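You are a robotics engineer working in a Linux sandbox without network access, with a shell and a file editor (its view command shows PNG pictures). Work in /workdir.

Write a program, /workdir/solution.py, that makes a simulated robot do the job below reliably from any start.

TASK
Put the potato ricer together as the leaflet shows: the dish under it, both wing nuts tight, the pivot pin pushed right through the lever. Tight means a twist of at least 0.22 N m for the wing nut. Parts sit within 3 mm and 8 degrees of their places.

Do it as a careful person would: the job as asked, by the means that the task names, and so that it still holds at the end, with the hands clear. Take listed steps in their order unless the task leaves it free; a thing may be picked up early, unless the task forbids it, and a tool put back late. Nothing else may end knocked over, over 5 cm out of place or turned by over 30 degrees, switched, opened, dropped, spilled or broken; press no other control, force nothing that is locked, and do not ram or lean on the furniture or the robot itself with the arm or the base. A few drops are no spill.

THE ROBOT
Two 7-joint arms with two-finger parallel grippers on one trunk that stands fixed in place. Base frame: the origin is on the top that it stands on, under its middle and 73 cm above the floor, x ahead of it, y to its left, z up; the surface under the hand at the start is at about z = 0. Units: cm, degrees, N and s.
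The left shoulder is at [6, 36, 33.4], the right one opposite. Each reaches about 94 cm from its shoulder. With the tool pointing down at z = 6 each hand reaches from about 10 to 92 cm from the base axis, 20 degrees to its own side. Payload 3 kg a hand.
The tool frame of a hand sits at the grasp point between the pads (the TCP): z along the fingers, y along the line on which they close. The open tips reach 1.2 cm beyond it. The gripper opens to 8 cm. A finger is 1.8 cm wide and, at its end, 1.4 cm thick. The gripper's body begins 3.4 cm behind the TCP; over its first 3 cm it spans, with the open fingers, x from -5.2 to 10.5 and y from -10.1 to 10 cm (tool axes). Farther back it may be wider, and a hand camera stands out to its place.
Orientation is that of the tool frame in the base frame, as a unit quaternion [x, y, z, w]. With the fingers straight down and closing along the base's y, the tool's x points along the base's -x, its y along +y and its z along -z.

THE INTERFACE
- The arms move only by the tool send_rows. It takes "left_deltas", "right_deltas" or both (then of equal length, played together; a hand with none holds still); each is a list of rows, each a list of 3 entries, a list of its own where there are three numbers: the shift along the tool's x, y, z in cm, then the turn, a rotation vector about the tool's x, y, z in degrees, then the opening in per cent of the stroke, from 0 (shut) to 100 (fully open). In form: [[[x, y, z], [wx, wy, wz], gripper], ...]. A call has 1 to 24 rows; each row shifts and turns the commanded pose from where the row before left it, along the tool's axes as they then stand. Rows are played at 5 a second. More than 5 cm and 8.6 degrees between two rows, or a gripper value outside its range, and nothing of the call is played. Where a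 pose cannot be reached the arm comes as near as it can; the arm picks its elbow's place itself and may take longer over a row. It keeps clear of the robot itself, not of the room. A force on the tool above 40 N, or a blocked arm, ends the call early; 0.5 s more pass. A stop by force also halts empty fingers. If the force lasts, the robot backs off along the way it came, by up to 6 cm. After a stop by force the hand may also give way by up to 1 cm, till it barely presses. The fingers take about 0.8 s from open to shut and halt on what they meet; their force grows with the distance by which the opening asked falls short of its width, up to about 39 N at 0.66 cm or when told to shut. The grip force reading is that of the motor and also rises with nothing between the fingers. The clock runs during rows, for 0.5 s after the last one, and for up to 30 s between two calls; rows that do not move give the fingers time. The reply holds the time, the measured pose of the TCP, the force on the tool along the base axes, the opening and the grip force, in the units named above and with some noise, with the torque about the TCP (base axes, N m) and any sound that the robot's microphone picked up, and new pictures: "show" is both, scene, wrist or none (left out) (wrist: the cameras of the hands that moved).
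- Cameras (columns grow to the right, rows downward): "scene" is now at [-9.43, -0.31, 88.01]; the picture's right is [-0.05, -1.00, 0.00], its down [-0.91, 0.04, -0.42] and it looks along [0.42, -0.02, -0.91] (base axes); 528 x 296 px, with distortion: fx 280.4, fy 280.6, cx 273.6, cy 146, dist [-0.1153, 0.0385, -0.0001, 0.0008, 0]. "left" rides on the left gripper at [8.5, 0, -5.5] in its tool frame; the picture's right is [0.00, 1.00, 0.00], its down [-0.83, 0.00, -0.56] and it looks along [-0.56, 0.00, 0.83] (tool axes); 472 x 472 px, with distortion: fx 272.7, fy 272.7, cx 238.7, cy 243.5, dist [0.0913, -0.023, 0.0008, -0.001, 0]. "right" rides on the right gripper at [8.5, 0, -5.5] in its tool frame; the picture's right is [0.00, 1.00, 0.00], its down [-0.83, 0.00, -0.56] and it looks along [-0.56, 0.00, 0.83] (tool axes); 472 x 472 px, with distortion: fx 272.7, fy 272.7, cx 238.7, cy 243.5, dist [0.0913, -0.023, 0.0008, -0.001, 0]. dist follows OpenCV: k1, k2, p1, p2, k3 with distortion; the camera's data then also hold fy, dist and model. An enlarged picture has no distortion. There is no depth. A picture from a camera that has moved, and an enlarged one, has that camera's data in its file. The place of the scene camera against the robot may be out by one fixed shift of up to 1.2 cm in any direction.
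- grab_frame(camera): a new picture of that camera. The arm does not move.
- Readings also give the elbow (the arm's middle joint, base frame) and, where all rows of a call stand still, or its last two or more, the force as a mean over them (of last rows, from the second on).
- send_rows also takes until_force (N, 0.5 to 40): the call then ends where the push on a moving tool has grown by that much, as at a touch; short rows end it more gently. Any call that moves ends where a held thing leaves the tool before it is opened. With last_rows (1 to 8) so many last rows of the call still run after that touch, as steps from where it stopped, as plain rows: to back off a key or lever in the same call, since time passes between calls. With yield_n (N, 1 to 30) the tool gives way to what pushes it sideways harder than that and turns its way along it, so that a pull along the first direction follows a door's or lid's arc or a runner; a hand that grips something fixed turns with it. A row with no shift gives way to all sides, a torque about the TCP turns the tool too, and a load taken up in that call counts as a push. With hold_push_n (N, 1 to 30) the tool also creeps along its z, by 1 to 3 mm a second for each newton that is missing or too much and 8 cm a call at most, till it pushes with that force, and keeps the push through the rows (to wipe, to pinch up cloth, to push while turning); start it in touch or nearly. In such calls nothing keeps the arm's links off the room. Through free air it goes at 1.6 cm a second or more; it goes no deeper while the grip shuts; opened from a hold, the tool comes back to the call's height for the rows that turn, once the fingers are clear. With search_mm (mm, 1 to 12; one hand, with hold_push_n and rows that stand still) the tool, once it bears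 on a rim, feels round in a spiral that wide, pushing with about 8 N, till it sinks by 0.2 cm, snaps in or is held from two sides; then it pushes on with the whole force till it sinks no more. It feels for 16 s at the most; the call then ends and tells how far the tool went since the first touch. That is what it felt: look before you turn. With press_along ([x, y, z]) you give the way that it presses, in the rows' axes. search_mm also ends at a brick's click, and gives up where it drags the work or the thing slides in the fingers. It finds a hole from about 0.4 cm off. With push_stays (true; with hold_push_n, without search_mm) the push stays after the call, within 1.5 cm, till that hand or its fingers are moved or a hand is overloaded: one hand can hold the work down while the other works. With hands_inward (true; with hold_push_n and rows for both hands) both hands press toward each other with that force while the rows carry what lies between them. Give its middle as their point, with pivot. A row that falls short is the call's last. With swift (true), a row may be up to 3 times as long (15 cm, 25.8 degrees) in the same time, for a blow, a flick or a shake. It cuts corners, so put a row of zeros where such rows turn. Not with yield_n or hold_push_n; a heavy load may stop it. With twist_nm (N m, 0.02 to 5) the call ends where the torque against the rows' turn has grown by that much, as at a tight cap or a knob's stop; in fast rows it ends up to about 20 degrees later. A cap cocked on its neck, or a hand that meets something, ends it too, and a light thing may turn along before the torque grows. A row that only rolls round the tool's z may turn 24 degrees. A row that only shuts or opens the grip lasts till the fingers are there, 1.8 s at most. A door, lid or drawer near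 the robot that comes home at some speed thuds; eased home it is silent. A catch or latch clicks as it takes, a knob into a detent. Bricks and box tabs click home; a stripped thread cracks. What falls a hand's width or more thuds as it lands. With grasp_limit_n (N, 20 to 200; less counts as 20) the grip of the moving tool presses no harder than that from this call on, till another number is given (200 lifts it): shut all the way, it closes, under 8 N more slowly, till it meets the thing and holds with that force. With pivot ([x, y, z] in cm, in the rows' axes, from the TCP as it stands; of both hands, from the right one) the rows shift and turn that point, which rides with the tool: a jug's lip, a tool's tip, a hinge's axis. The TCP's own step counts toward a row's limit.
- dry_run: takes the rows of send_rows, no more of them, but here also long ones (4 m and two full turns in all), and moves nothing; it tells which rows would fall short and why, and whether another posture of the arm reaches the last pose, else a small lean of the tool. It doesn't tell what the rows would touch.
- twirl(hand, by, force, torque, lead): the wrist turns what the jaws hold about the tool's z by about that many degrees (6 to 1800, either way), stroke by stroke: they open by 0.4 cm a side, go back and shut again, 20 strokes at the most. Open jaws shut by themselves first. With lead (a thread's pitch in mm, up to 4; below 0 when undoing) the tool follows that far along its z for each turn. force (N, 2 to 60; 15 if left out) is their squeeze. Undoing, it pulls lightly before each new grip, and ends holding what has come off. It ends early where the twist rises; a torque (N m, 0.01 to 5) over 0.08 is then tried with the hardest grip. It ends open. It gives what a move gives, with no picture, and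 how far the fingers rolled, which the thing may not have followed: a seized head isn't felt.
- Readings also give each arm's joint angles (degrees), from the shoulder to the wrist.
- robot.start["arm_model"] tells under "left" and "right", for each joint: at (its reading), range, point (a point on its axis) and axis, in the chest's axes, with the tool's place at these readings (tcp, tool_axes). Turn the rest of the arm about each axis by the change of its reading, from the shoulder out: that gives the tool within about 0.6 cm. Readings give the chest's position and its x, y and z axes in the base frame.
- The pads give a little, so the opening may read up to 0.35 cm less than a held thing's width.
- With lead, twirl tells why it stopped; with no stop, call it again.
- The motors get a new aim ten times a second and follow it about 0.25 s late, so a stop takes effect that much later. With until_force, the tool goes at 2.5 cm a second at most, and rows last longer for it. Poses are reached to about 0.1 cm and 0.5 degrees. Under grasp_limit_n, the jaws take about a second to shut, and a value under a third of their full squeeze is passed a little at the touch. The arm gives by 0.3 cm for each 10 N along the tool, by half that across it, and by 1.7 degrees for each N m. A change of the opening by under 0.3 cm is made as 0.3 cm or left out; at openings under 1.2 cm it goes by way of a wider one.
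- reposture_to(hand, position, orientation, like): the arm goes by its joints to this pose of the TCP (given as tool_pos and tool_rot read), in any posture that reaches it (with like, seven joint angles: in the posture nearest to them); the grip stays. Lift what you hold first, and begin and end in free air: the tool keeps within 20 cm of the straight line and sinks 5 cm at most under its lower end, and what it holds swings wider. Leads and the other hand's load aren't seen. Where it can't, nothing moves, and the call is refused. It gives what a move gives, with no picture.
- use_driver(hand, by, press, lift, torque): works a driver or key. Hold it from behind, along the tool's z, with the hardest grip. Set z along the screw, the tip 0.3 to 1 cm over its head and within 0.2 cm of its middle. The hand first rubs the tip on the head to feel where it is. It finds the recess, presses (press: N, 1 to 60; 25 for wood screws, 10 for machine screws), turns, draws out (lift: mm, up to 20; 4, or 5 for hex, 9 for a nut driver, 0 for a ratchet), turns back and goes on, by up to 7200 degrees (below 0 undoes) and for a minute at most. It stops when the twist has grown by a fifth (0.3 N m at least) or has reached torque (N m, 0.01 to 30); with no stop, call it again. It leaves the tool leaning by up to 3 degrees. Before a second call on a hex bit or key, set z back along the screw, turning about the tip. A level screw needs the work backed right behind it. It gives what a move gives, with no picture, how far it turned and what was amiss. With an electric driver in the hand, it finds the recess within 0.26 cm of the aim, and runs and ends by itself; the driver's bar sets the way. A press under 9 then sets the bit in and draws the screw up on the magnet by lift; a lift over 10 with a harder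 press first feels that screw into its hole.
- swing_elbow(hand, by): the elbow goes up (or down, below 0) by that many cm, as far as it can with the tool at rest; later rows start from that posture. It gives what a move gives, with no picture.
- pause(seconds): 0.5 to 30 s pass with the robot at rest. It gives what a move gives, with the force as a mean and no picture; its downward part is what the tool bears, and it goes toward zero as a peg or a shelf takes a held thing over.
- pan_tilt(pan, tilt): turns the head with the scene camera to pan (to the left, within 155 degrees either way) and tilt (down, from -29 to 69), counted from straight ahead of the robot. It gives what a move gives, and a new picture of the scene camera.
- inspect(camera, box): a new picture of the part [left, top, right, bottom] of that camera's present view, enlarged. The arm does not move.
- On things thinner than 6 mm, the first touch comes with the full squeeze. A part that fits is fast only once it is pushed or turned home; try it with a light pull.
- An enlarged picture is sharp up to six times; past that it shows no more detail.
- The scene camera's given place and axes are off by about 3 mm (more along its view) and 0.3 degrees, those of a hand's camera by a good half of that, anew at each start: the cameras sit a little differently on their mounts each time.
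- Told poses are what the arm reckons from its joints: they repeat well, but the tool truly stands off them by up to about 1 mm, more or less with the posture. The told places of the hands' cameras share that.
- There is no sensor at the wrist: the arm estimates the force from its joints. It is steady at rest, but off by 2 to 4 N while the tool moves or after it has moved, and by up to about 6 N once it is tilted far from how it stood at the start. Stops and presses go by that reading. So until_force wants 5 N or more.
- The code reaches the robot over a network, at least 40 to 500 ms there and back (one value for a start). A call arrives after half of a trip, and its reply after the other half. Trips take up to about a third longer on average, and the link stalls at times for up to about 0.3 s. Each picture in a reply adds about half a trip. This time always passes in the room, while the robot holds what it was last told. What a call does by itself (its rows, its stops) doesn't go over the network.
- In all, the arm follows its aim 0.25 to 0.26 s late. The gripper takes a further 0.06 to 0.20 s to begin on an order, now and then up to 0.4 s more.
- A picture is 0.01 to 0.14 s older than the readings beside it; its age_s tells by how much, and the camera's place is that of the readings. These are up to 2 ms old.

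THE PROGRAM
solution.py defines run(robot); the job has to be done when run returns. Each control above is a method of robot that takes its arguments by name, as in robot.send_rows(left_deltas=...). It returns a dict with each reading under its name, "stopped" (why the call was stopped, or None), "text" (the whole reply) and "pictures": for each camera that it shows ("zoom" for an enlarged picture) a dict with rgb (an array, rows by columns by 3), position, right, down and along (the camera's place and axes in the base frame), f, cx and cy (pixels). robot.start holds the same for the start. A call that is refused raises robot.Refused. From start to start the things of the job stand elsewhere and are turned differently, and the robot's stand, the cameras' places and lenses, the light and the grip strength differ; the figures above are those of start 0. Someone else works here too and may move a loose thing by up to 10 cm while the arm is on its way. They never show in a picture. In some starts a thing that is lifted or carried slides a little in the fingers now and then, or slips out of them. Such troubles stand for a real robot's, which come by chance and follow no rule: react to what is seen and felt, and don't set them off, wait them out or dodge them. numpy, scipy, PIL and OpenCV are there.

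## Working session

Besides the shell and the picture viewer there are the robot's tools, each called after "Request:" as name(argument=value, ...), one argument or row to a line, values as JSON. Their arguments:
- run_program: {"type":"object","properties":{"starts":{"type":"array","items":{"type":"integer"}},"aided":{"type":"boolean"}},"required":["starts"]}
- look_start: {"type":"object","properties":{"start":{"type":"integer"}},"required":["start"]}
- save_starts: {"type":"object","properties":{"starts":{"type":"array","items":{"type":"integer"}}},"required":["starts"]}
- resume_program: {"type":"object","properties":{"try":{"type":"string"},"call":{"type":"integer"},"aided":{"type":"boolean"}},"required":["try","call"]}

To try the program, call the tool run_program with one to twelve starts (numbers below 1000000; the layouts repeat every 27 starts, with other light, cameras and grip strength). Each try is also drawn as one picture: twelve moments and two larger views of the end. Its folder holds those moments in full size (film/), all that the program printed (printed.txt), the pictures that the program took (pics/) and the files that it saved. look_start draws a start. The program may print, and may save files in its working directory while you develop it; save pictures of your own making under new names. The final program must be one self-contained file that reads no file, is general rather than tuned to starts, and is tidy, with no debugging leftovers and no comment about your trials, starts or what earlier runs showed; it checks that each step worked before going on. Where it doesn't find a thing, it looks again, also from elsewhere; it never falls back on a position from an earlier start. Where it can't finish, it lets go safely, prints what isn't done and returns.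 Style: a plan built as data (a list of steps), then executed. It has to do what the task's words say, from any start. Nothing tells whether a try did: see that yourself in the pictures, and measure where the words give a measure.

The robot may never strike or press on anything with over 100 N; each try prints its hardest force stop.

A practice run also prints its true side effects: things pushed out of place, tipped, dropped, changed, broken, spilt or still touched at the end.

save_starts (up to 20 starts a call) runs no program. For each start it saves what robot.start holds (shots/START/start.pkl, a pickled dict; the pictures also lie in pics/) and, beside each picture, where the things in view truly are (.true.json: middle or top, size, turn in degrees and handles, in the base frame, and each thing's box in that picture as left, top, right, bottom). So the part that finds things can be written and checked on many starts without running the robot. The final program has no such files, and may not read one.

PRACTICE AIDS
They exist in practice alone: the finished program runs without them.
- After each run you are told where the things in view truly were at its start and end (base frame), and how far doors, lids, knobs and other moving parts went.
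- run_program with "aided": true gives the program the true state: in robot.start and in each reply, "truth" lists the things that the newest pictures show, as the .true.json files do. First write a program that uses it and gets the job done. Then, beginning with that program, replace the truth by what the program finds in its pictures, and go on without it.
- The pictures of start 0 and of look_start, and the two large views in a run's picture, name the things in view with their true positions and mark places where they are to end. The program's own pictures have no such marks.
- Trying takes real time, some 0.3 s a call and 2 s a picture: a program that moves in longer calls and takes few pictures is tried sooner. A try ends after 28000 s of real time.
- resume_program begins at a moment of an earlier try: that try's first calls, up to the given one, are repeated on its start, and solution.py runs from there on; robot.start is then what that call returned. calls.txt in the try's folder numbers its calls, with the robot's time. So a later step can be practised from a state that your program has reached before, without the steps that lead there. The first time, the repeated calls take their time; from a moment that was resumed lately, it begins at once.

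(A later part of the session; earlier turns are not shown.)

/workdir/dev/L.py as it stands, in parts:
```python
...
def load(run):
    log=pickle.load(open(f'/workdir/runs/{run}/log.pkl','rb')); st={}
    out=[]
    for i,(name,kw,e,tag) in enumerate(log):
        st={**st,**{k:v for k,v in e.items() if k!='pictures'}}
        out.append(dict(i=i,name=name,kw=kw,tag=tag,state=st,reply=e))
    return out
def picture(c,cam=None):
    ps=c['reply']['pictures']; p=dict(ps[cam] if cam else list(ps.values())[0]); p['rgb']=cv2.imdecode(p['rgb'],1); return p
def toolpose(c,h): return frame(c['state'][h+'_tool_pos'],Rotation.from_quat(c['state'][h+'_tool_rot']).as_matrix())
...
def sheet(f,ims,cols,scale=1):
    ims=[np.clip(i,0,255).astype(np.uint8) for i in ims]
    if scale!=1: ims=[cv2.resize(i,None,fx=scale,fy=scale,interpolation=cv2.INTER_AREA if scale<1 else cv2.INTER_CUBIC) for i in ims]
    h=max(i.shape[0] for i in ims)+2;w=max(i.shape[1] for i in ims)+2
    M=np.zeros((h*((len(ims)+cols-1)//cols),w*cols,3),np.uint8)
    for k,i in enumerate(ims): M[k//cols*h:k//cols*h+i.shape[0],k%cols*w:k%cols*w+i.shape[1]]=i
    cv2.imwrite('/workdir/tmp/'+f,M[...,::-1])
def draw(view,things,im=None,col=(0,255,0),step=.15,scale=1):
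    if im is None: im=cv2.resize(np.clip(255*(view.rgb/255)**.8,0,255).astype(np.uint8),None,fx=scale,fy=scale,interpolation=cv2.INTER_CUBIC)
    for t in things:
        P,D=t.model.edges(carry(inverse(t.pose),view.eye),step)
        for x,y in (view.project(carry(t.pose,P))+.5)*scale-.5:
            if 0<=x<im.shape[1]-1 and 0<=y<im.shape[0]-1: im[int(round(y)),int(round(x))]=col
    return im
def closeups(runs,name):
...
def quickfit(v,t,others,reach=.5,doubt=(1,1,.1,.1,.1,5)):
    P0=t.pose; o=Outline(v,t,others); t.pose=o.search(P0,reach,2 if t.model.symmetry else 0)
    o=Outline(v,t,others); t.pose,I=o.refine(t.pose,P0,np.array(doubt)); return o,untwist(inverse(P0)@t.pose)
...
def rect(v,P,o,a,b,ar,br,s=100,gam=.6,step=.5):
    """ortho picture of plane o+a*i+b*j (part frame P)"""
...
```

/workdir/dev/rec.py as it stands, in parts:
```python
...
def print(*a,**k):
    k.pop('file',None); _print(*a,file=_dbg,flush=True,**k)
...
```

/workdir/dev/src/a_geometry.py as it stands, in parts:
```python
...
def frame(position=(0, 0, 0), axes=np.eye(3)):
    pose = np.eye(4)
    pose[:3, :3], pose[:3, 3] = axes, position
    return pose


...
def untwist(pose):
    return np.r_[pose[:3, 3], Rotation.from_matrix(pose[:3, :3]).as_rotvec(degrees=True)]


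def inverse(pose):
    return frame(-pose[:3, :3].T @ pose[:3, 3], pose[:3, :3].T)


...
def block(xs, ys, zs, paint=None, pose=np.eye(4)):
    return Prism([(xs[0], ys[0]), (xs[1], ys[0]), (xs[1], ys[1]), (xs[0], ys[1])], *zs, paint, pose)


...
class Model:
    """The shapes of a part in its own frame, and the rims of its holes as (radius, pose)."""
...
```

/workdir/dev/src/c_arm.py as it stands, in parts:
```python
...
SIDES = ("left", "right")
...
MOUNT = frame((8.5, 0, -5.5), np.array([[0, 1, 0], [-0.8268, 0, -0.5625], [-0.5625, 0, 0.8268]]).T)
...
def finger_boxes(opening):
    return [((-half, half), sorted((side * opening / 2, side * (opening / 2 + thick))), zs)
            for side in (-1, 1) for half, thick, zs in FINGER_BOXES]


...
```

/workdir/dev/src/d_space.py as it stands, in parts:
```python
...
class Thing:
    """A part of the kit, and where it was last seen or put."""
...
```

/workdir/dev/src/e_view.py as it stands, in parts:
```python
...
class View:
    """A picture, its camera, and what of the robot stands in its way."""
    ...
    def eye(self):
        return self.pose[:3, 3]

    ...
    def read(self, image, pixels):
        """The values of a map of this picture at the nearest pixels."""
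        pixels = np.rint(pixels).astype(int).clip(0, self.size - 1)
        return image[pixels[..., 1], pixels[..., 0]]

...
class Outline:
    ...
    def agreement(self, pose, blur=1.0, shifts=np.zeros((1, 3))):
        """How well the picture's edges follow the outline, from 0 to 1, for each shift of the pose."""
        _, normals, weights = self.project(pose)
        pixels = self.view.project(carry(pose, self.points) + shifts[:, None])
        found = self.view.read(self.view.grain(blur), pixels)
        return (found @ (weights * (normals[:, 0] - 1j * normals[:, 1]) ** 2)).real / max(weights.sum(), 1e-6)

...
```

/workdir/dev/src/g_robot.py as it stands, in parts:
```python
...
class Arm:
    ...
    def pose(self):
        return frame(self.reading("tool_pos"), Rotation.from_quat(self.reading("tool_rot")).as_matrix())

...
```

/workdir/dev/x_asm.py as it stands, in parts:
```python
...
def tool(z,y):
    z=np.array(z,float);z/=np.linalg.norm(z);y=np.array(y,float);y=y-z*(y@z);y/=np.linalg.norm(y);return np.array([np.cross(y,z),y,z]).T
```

Request:
run_program(
  starts=[34,38,39,41],
  aided=true,
)

```text
start 34: the program ran to its end; ended at 69 s after 41 calls; force stops 0; side effects: none; picture: runs/021_start34/film.png
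truly, at the start (base frame, cm): ricer stand middle [23.7, -15.9, 9.2], turned -93.0 degrees; mash dish middle [17.0, 2.1, 2.2], turned -79.0 degrees; spacer tube middle [22.1, 11.1, 2.8], turned -106.0 degrees; spacer tube middle [30.3, 13.9, 2.8], turned -76.0 degrees; ricer cradle middle [41.2, 8.2, 0.5], turned -83.0 degrees; ricing sieve middle [38.6, -9.0, 1.0], turned -99.0 degrees; ricer barrel middle [40.4, -22.7, 3.0], turned -99.0 degrees; ricer plunger middle [42.1, -32.5, 5.5], turned -102.0 degrees; ricer bridge middle [24.9, -36.2, 2.4], turned -87.0 degrees; ricer lever middle [34.3, -55.9, 0.9], turned -58.0 degrees; pivot pin middle [39.1, -43.2, 1.0], turned -121.0 degrees; wing nut middle [34.8, 23.7, 1.0], turned -79.0 degrees; wing nut middle [49.2, -44.1, 1.0], turned -97.0 degrees; ricer leaflet middle [59.6, -6.9, 13.3], turned -89.0 degrees; green lid knob middle [23.5, -67.5, 1.7], turned -180.0 degrees; short vented board middle [33.5, -80.5, 3.2], turned -90.0 degrees
truly, at the end (base frame, cm): ricer stand middle [23.7, -15.9, 9.2], turned -93.0 degrees; mash dish middle [17.0, 2.1, 2.2], turned -79.0 degrees; spacer tube middle [22.1, 11.1, 2.8], turned -106.0 degrees; spacer tube middle [30.3, 13.9, 2.8], turned -76.0 degrees; ricer cradle middle [41.2, 8.2, 0.5], turned -83.0 degrees; ricing sieve middle [38.6, -9.0, 1.0], turned -99.0 degrees; ricer barrel middle [40.4, -22.7, 3.0], turned -99.0 degrees; ricer plunger middle [42.1, -32.5, 5.5], turned -102.0 degrees; ricer bridge middle [24.9, -36.2, 2.4], turned -87.0 degrees; ricer lever middle [34.3, -55.9, 0.9], turned -58.0 degrees; pivot pin middle [39.1, -43.2, 1.0], turned -121.0 degrees; wing nut middle [34.8, 23.7, 1.0], turned -79.0 degrees; wing nut middle [49.2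, -44.1, 1.0], turned -97.0 degrees

start 38: the program ran to its end; ended at 44 s after 27 calls; force stops 0; side effects: none; picture: runs/021_start38/film.png
truly, at the start (base frame, cm): ricer stand middle [30.4, 32.9, 9.2], turned -88.0 degrees; mash dish middle [15.7, 48.0, 2.2], turned -80.0 degrees; spacer tube middle [15.0, 66.3, 2.8], turned -86.0 degrees; spacer tube middle [28.7, 67.9, 2.8], turned -102.0 degrees; ricer cradle middle [39.3, 54.5, 0.5], turned -73.0 degrees; ricing sieve middle [43.0, 38.0, 1.0], turned -100.0 degrees; ricer barrel middle [42.6, 26.3, 3.0], turned -98.0 degrees; ricer plunger middle [40.5, 13.9, 5.5], turned -103.0 degrees; ricer bridge middle [14.6, 15.2, 2.4], turned -93.0 degrees; ricer lever middle [25.3, -3.3, 0.9], turned -121.0 degrees; pivot pin middle [30.3, 15.9, 1.0], turned -84.0 degrees; wing nut middle [16.2, 73.6, 1.0], turned -69.0 degrees; wing nut middle [48.0, 3.3, 1.0], turned -50.0 degrees; ricer leaflet middle [59.3, 30.6, 13.3], turned -89.0 degrees
truly, at the end (base frame, cm): ricer stand middle [30.4, 32.9, 9.2], turned -88.0 degrees; mash dish middle [15.7, 48.0, 2.2], turned -80.0 degrees; spacer tube middle [15.0, 66.3, 2.8], turned -86.0 degrees; spacer tube middle [28.7, 67.9, 2.8], turned -102.0 degrees; ricer cradle middle [39.3, 54.5, 0.5], turned -73.0 degrees; ricing sieve middle [43.0, 38.0, 1.0], turned -100.0 degrees; ricer barrel middle [42.6, 26.3, 3.0], turned -98.0 degrees; ricer plunger middle [40.5, 13.9, 5.5], turned -103.0 degrees; ricer bridge middle [14.6, 15.2, 2.4], turned -93.0 degrees; ricer lever middle [25.3, -3.3, 0.9], turned -121.0 degrees; pivot pin middle [30.3, 15.9, 1.0], turned -84.0 degrees; wing nut middle [16.2, 73.6, 1.0], turned -69.0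 degrees; wing nut middle [48.0, 3.3, 1.0], turned -50.0 degrees

start 39: the program ran to its end; ended at 60 s after 41 calls; force stops 0; side effects: none; picture: runs/021_start39/film.png
truly, at the start (base frame, cm): ricer stand middle [23.0, 33.4, 9.2], turned -102.0 degrees; mash dish middle [16.2, 53.6, 2.2], turned -74.0 degrees; spacer tube middle [25.2, 58.0, 2.8], turned -81.0 degrees; spacer tube middle [21.3, 63.9, 2.8], turned -123.0 degrees; ricer cradle middle [37.5, 57.0, 0.5], turned -94.0 degrees; ricing sieve middle [40.9, 41.2, 1.0], turned -107.0 degrees; ricer barrel middle [41.9, 28.1, 3.0], turned -89.0 degrees; ricer plunger middle [36.4, 15.1, 5.5], turned -105.0 degrees; ricer bridge middle [17.0, 12.3, 2.4], turned -86.0 degrees; ricer lever middle [34.5, -1.5, 0.9], turned -100.0 degrees; pivot pin middle [43.9, 15.0, 1.0], turned -71.0 degrees; wing nut middle [17.5, 69.4, 1.0], turned -114.0 degrees; wing nut middle [45.5, 5.2, 1.0], turned -60.0 degrees; ricer leaflet middle [57.8, 31.1, 13.3], turned -91.0 degrees; short vented board middle [45.5, -30.5, 3.2], turned -90.0 degrees
truly, at the end (base frame, cm): ricer stand middle [23.0, 33.4, 9.2], turned -102.0 degrees; mash dish middle [16.2, 53.6, 2.2], turned -74.0 degrees; spacer tube middle [25.2, 58.0, 2.8], turned -81.0 degrees; spacer tube middle [21.3, 63.9, 2.8], turned -123.0 degrees; ricer cradle middle [37.5, 57.0, 0.5], turned -94.0 degrees; ricing sieve middle [40.9, 41.2, 1.0], turned -107.0 degrees; ricer barrel middle [41.9, 28.1, 3.0], turned -89.0 degrees; ricer plunger middle [36.4, 15.1, 5.5], turned -105.0 degrees; ricer bridge middle [17.0, 12.3, 2.4], turned -86.0 degrees; ricer lever middle [34.5, -1.5, 0.9], turned -100.0 degrees; pivot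 pin middle [43.9, 15.0, 1.0], turned -71.0 degrees; wing nut middle [17.5, 69.4, 1.0], turned -114.0 degrees; wing nut middle [45.5, 5.2, 1.0], turned -60.0 degrees

start 41: the program ran to its end; ended at 71 s after 40 calls; force stops 0; side effects: none; picture: runs/021_start41/film.png
truly, at the start (base frame, cm): ricer stand middle [29.1, 33.3, 9.2], turned -88.0 degrees; spacer tube middle [30.8, 58.4, 2.8], turned -61.0 degrees; ricer cradle middle [40.8, 58.7, 0.5], turned -77.0 degrees; ricing sieve middle [42.1, 40.8, 1.0], turned -82.0 degrees; ricer barrel middle [40.9, 24.7, 3.0], turned -99.0 degrees; ricer plunger middle [31.1, 13.5, 5.5], turned -79.0 degrees; ricer bridge middle [16.2, 11.3, 2.4], turned -66.0 degrees; ricer lever middle [32.5, -4.8, 0.9], turned -96.0 degrees; pivot pin middle [45.9, 13.2, 1.0], turned -82.0 degrees; wing nut middle [40.5, 13.3, 1.0], turned -85.0 degrees; ricer leaflet middle [59.8, 33.3, 13.3], turned -87.0 degrees
truly, at the end (base frame, cm): ricer stand middle [29.1, 33.3, 9.2], turned -88.0 degrees; spacer tube middle [30.8, 58.4, 2.8], turned -61.0 degrees; ricer cradle middle [40.8, 58.7, 0.5], turned -77.0 degrees; ricing sieve middle [42.1, 40.8, 1.0], turned -82.0 degrees; ricer barrel middle [40.9, 24.7, 3.0], turned -99.0 degrees; ricer plunger middle [31.1, 13.5, 5.5], turned -79.0 degrees; ricer bridge middle [16.2, 11.3, 2.4], turned -66.0 degrees; ricer lever middle [32.5, -4.8, 0.9], turned -96.0 degrees; pivot pin middle [45.9, 13.2, 1.0], turned -82.0 degrees; wing nut middle [40.5, 13.3, 1.0], turned -85.0 degrees
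```

```bash
cd /workdir; cat > tmp/v1.py <<'E'
exec(open('/workdir/dev/L.py').read())
ims=[]
for run in ('021_start34','021_start39'):
  for c in load(run):
    if c['name']=='inspect' and c['tag']=='fingers':
        h=c['kw']['camera']; w=c['state'][h+'_gripper_width']; v=View(picture(c),MOUNT)
        t=Thing('nut',np.eye(4)); t.model=Model([block(*b) for b in finger_boxes(w)])
        ims.append(draw(v,[t],step=.08)); print(run,h,w)
sheet('a.png',[ims[i] for i in (0,1,2,3,5,6,8,11)],4)
E
python3 tmp/v1.py
```

```text
021_start34 left 4.0
021_start34 left 1.99
021_start34 left 4.0
021_start34 right 4.0
021_start34 right 1.99
021_start34 right 3.98
021_start39 left 4.0
021_start39 left 2.02
021_start39 left 4.0
021_start39 right 4.0
021_start39 right 2.02
021_start39 right 4.0
```

View /workdir/tmp/a.png

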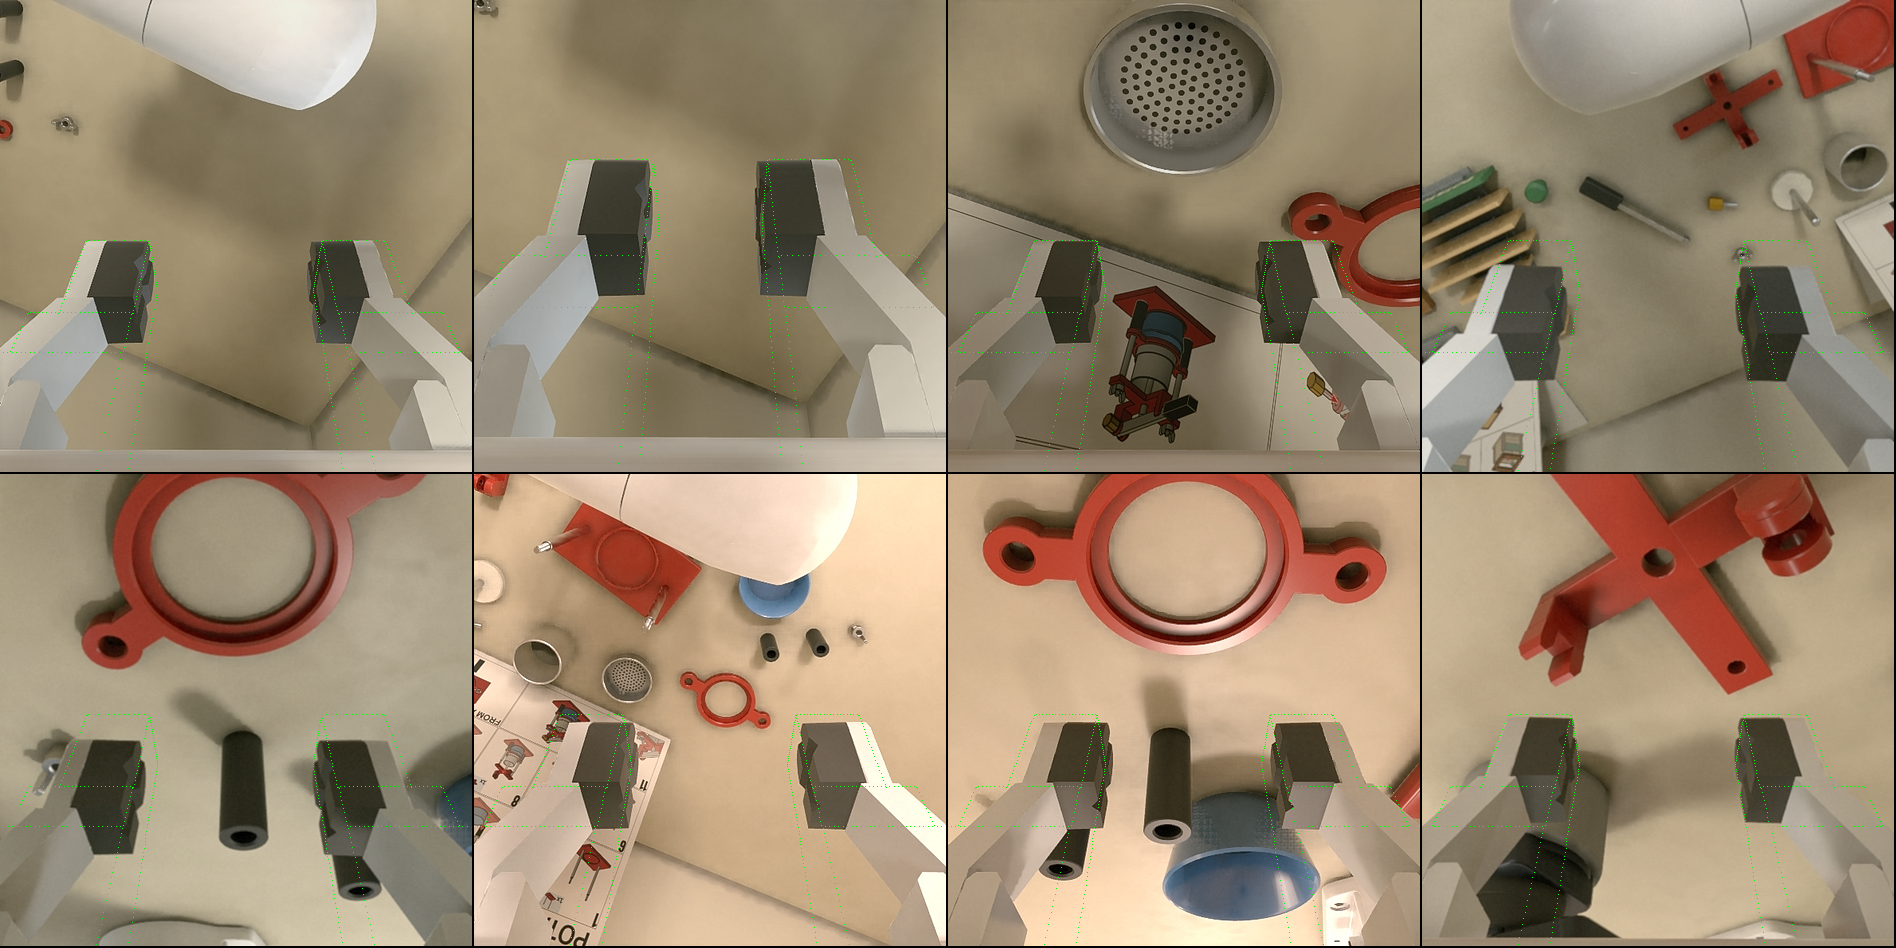

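```bash
cd /workdir; cat > tmp/v1.py <<'E'
exec(open('/workdir/dev/L.py').read())
for run in ('021_start34','021_start38','021_start39','021_start41'):
  L=load(run)
  for h in SIDES:
    p=picture(L[0],h); print(run,h,'start',untwist(inverse(MOUNT)@inverse(toolpose(L[0],h))@View(p).pose),p['f'],p['cx'],p['cy'],p['dist'])
  for c in L:
    if c['name']=='inspect' and c['tag']=='fingers' and c['state'][c['kw']['camera']+'_gripper_width']>3:
        h=c['kw']['camera']; p=picture(c); print('   ',h,untwist(inverse(MOUNT)@inverse(toolpose(c,h))@View(p).pose),p['f'],p['cx'],p['cy'],c['kw']['box'])
E
python3 tmp/v1.py
```

```text
021_start34 left start [-0.04 -0.09 -0.    0.17 -0.02 -0.07] 272.7 238.7 243.5 [ 0.09 -0.02  0.   -0.    0.  ]
021_start34 right start [ 0.06 -0.04 -0.03  0.09 -0.08 -0.08] 272.7 238.7 243.5 [ 0.09 -0.02  0.   -0.    0.  ]
    left [ 0.   -0.12  0.02  0.11  0.1  -0.03] 422.9 235.1 133.0 [82, 158, 396, 472]
    left [ 0.03 -0.09 -0.01  0.22 -0.02 -0.09] 422.9 235.1 133.0 [82, 158, 396, 472]
    right [ 0.05 -0.05 -0.05  0.1  -0.08 -0.03] 422.9 235.1 133.0 [82, 158, 396, 472]
    right [-0.05  0.04  0.   -0.12  0.14  0.05] 422.9 235.1 133.0 [82, 158, 396, 472]
021_start38 left start [ 0.08 -0.06 -0.02 -0.03 -0.02 -0.  ] 272.7 238.7 243.5 [ 0.09 -0.02  0.   -0.    0.  ]
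021_start38 right start [ 0.04  0.04  0.   -0.09  0.    0.01] 272.7 238.7 243.5 [ 0.09 -0.02  0.   -0.    0.  ]
    left [ 0.08 -0.05  0.03 -0.09 -0.06  0.05] 422.9 235.1 133.0 [82, 158, 396, 472]
    left [-0.02  0.02  0.11  0.04  0.03 -0.01] 422.9 235.1 133.0 [82, 158, 396, 472]
    right [ 0.08  0.02 -0.05 -0.    0.05 -0.01] 422.9 235.1 133.0 [82, 158, 396, 472]
021_start39 left start [ 0.04 -0.05 -0.01 -0.02 -0.04  0.11] 272.7 238.7 243.5 [ 0.09 -0.02  0.   -0.    0.  ]
021_start39 right start [ 0.05  0.01 -0.    0.03 -0.02  0.14] 272.7 238.7 243.5 [ 0.09 -0.02  0.   -0.    0.  ]
    left [ 0.06 -0.04  0.03  0.    0.    0.15] 422.9 235.1 133.0 [82, 158, 396, 472]
    left [-0.04 -0.01  0.06  0.   -0.11 -0.04] 422.9 235.1 133.0 [82, 158, 396, 472]
    right [ 0.06 -0.02 -0.01  0.02 -0.01 -0.04] 422.9 235.1 133.0 [82, 158, 396, 472]
    right [-0.02 -0.07 -0.01  0.    0.01  0.09] 422.9 235.1 133.0 [82, 158, 396, 472]
021_start41 left start [-0.03 -0.08  0.01  0.01  0.05 -0.03] 272.7 238.7 243.5 [ 0.09 -0.02  0.   -0.    0.  ]
021_start41 right start [ 0.05 -0.04 -0.04  0.03  0.04 -0.08] 272.7 238.7 243.5 [ 0.09 -0.02  0.   -0.    0.  ]
    left [ 0.05 -0.07  0.04  0.04 -0.02 -0.06] 422.9 235.1 133.0 [82, 158, 396, 472]
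    left [ 0.08 -0.    0.05 -0.04  0.02 -0.  ] 422.9 235.1 133.0 [82, 158, 396, 472]
    right [ 0.06 -0.06 -0.03  0.02  0.06 -0.04] 422.9 235.1 133.0 [82, 158, 396, 472]
    right [-0.07 -0.05 -0.03 -0.01 -0.02 -0.02] 422.9 235.1 133.0 [82, 158, 396, 472]
```

```bash
cd /workdir; cat > tmp/v1.py <<'E'
exec(open('/workdir/dev/L.py').read())
for run in ('021_start34','021_start38','021_start39','021_start41'):
  for n in ('cradle','bridge','sieve'):
    for v,t,o in closeups([run],n):
        v.pose=v.tool@MOUNT; P0=t.pose.copy()
        ol,d=quickfit(v,t,o,.8,doubt=(1,1,1,.1,.1,5))
        print(run,v.side,n,'err in tool axes',v.tool[:3,:3].T@(t.pose[:3,3]-P0[:3,3]),'yaw',round(d[5],2),ol.agreement(t.pose))
ims=[]
for run in ('021_start34','021_start39'):
    L=load(run)
    for h in SIDES: ims.append(picture(L[0],h)['rgb'])
sheet('a.png',ims,4)
E
python3 tmp/v1.py
```

```text
021_start34 right cradle err in tool axes [-0.17 -0.02 -0.24] yaw 1.45 [0.57]
021_start34 right cradle err in tool axes [ 0.15 -0.2  -0.45] yaw 0.17 [0.81]
021_start34 right cradle err in tool axes [ 0.16 -0.12 -0.53] yaw 0.13 [0.85]
021_start34 left sieve err in tool axes [-0.02 -0.03 -0.02] yaw -0.0 [0.47]
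021_start34 left sieve err in tool axes [-0.11 -0.17  0.41] yaw 0.01 [0.81]
021_start34 left sieve err in tool axes [-0.08 -0.07  0.37] yaw -0.03 [0.68]
021_start38 left cradle err in tool axes [-0.26  0.1   0.03] yaw -0.33 [0.82]
021_start38 left cradle err in tool axes [-0.2   0.07 -0.02] yaw -0.26 [0.81]
021_start38 left cradle err in tool axes [-0.15  0.17 -0.02] yaw -0.29 [0.83]
021_start39 left cradle err in tool axes [-0.    0.23  0.1 ] yaw 0.26 [0.89]
021_start39 left cradle err in tool axes [-0.02  0.28  0.09] yaw 0.31 [0.9]
021_start39 left cradle err in tool axes [-0.04  0.22  0.07] yaw 0.03 [0.9]
021_start39 right bridge err in tool axes [ 0.02 -0.03  0.24] yaw -0.14 [0.76]
021_start39 right bridge err in tool axes [-0.02 -0.03  0.31] yaw -0.18 [0.76]
021_start39 right bridge err in tool axes [ 0.01 -0.05  0.26] yaw -0.36 [0.72]
021_start41 left cradle err in tool axes [-0.01  0.18  0.06] yaw 0.07 [0.9]
021_start41 left cradle err in tool axes [-0.04  0.14  0.09] yaw 0.34 [0.89]
021_start41 left cradle err in tool axes [0.02 0.09 0.02] yaw 0.31 [0.92]
021_start41 right bridge err in tool axes [ 0.05 -0.08  0.18] yaw 0.14 [0.74]
021_start41 right bridge err in tool axes [ 0.18 -0.1   0.16] yaw 0.46 [0.68]
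021_start41 right bridge err in tool axes [0.23 0.01 0.14] yaw 0.3 [0.72]
```

View /workdir/tmp/a.png

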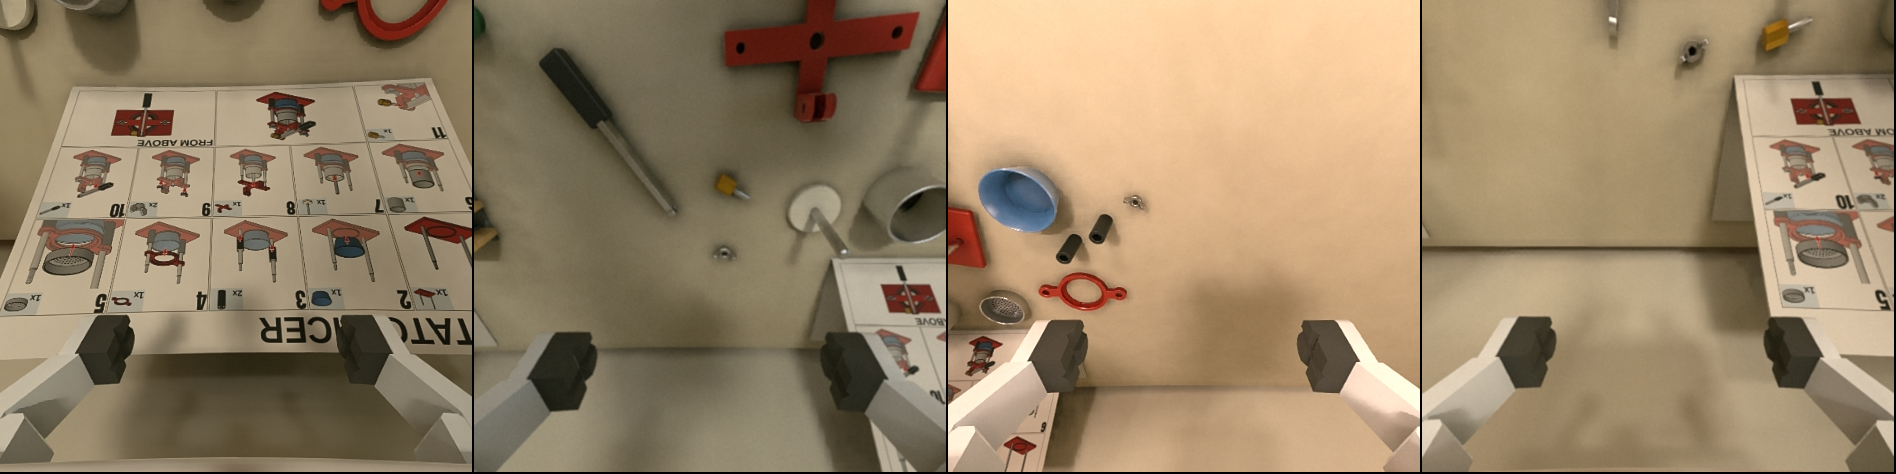

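```bash
cd /workdir; cat > tmp/v1.py <<'E'
exec(open('/workdir/dev/L.py').read())
ERR={('34','right'):(.15,-.16,-.49),('34','left'):(-.1,-.12,.39),('38','left'):(-.2,.11,0),('39','left'):(-.02,.24,.09),('39','right'):(0,-.04,.27),('41','left'):(-.01,.14,.06),('41','right'):(.15,-.06,.16)}
ims=[]
for (n,h),e in list(ERR.items())[:6]:
  for c in load('021_start'+n):
    if c['name']=='inspect' and c['tag']=='fingers' and c['kw']['camera']==h and c['state'][h+'_gripper_width']<3:
        v=View(picture(c),frame(-np.array(e))@MOUNT); ims.append(rect(v,np.eye(4),(.9,0,0),Y,Z,(-3.5,3.5),(-2.5,2),90,.5))
sheet('a.png',ims,3)
E
python3 tmp/v1.py
```

```text
(no output)
```

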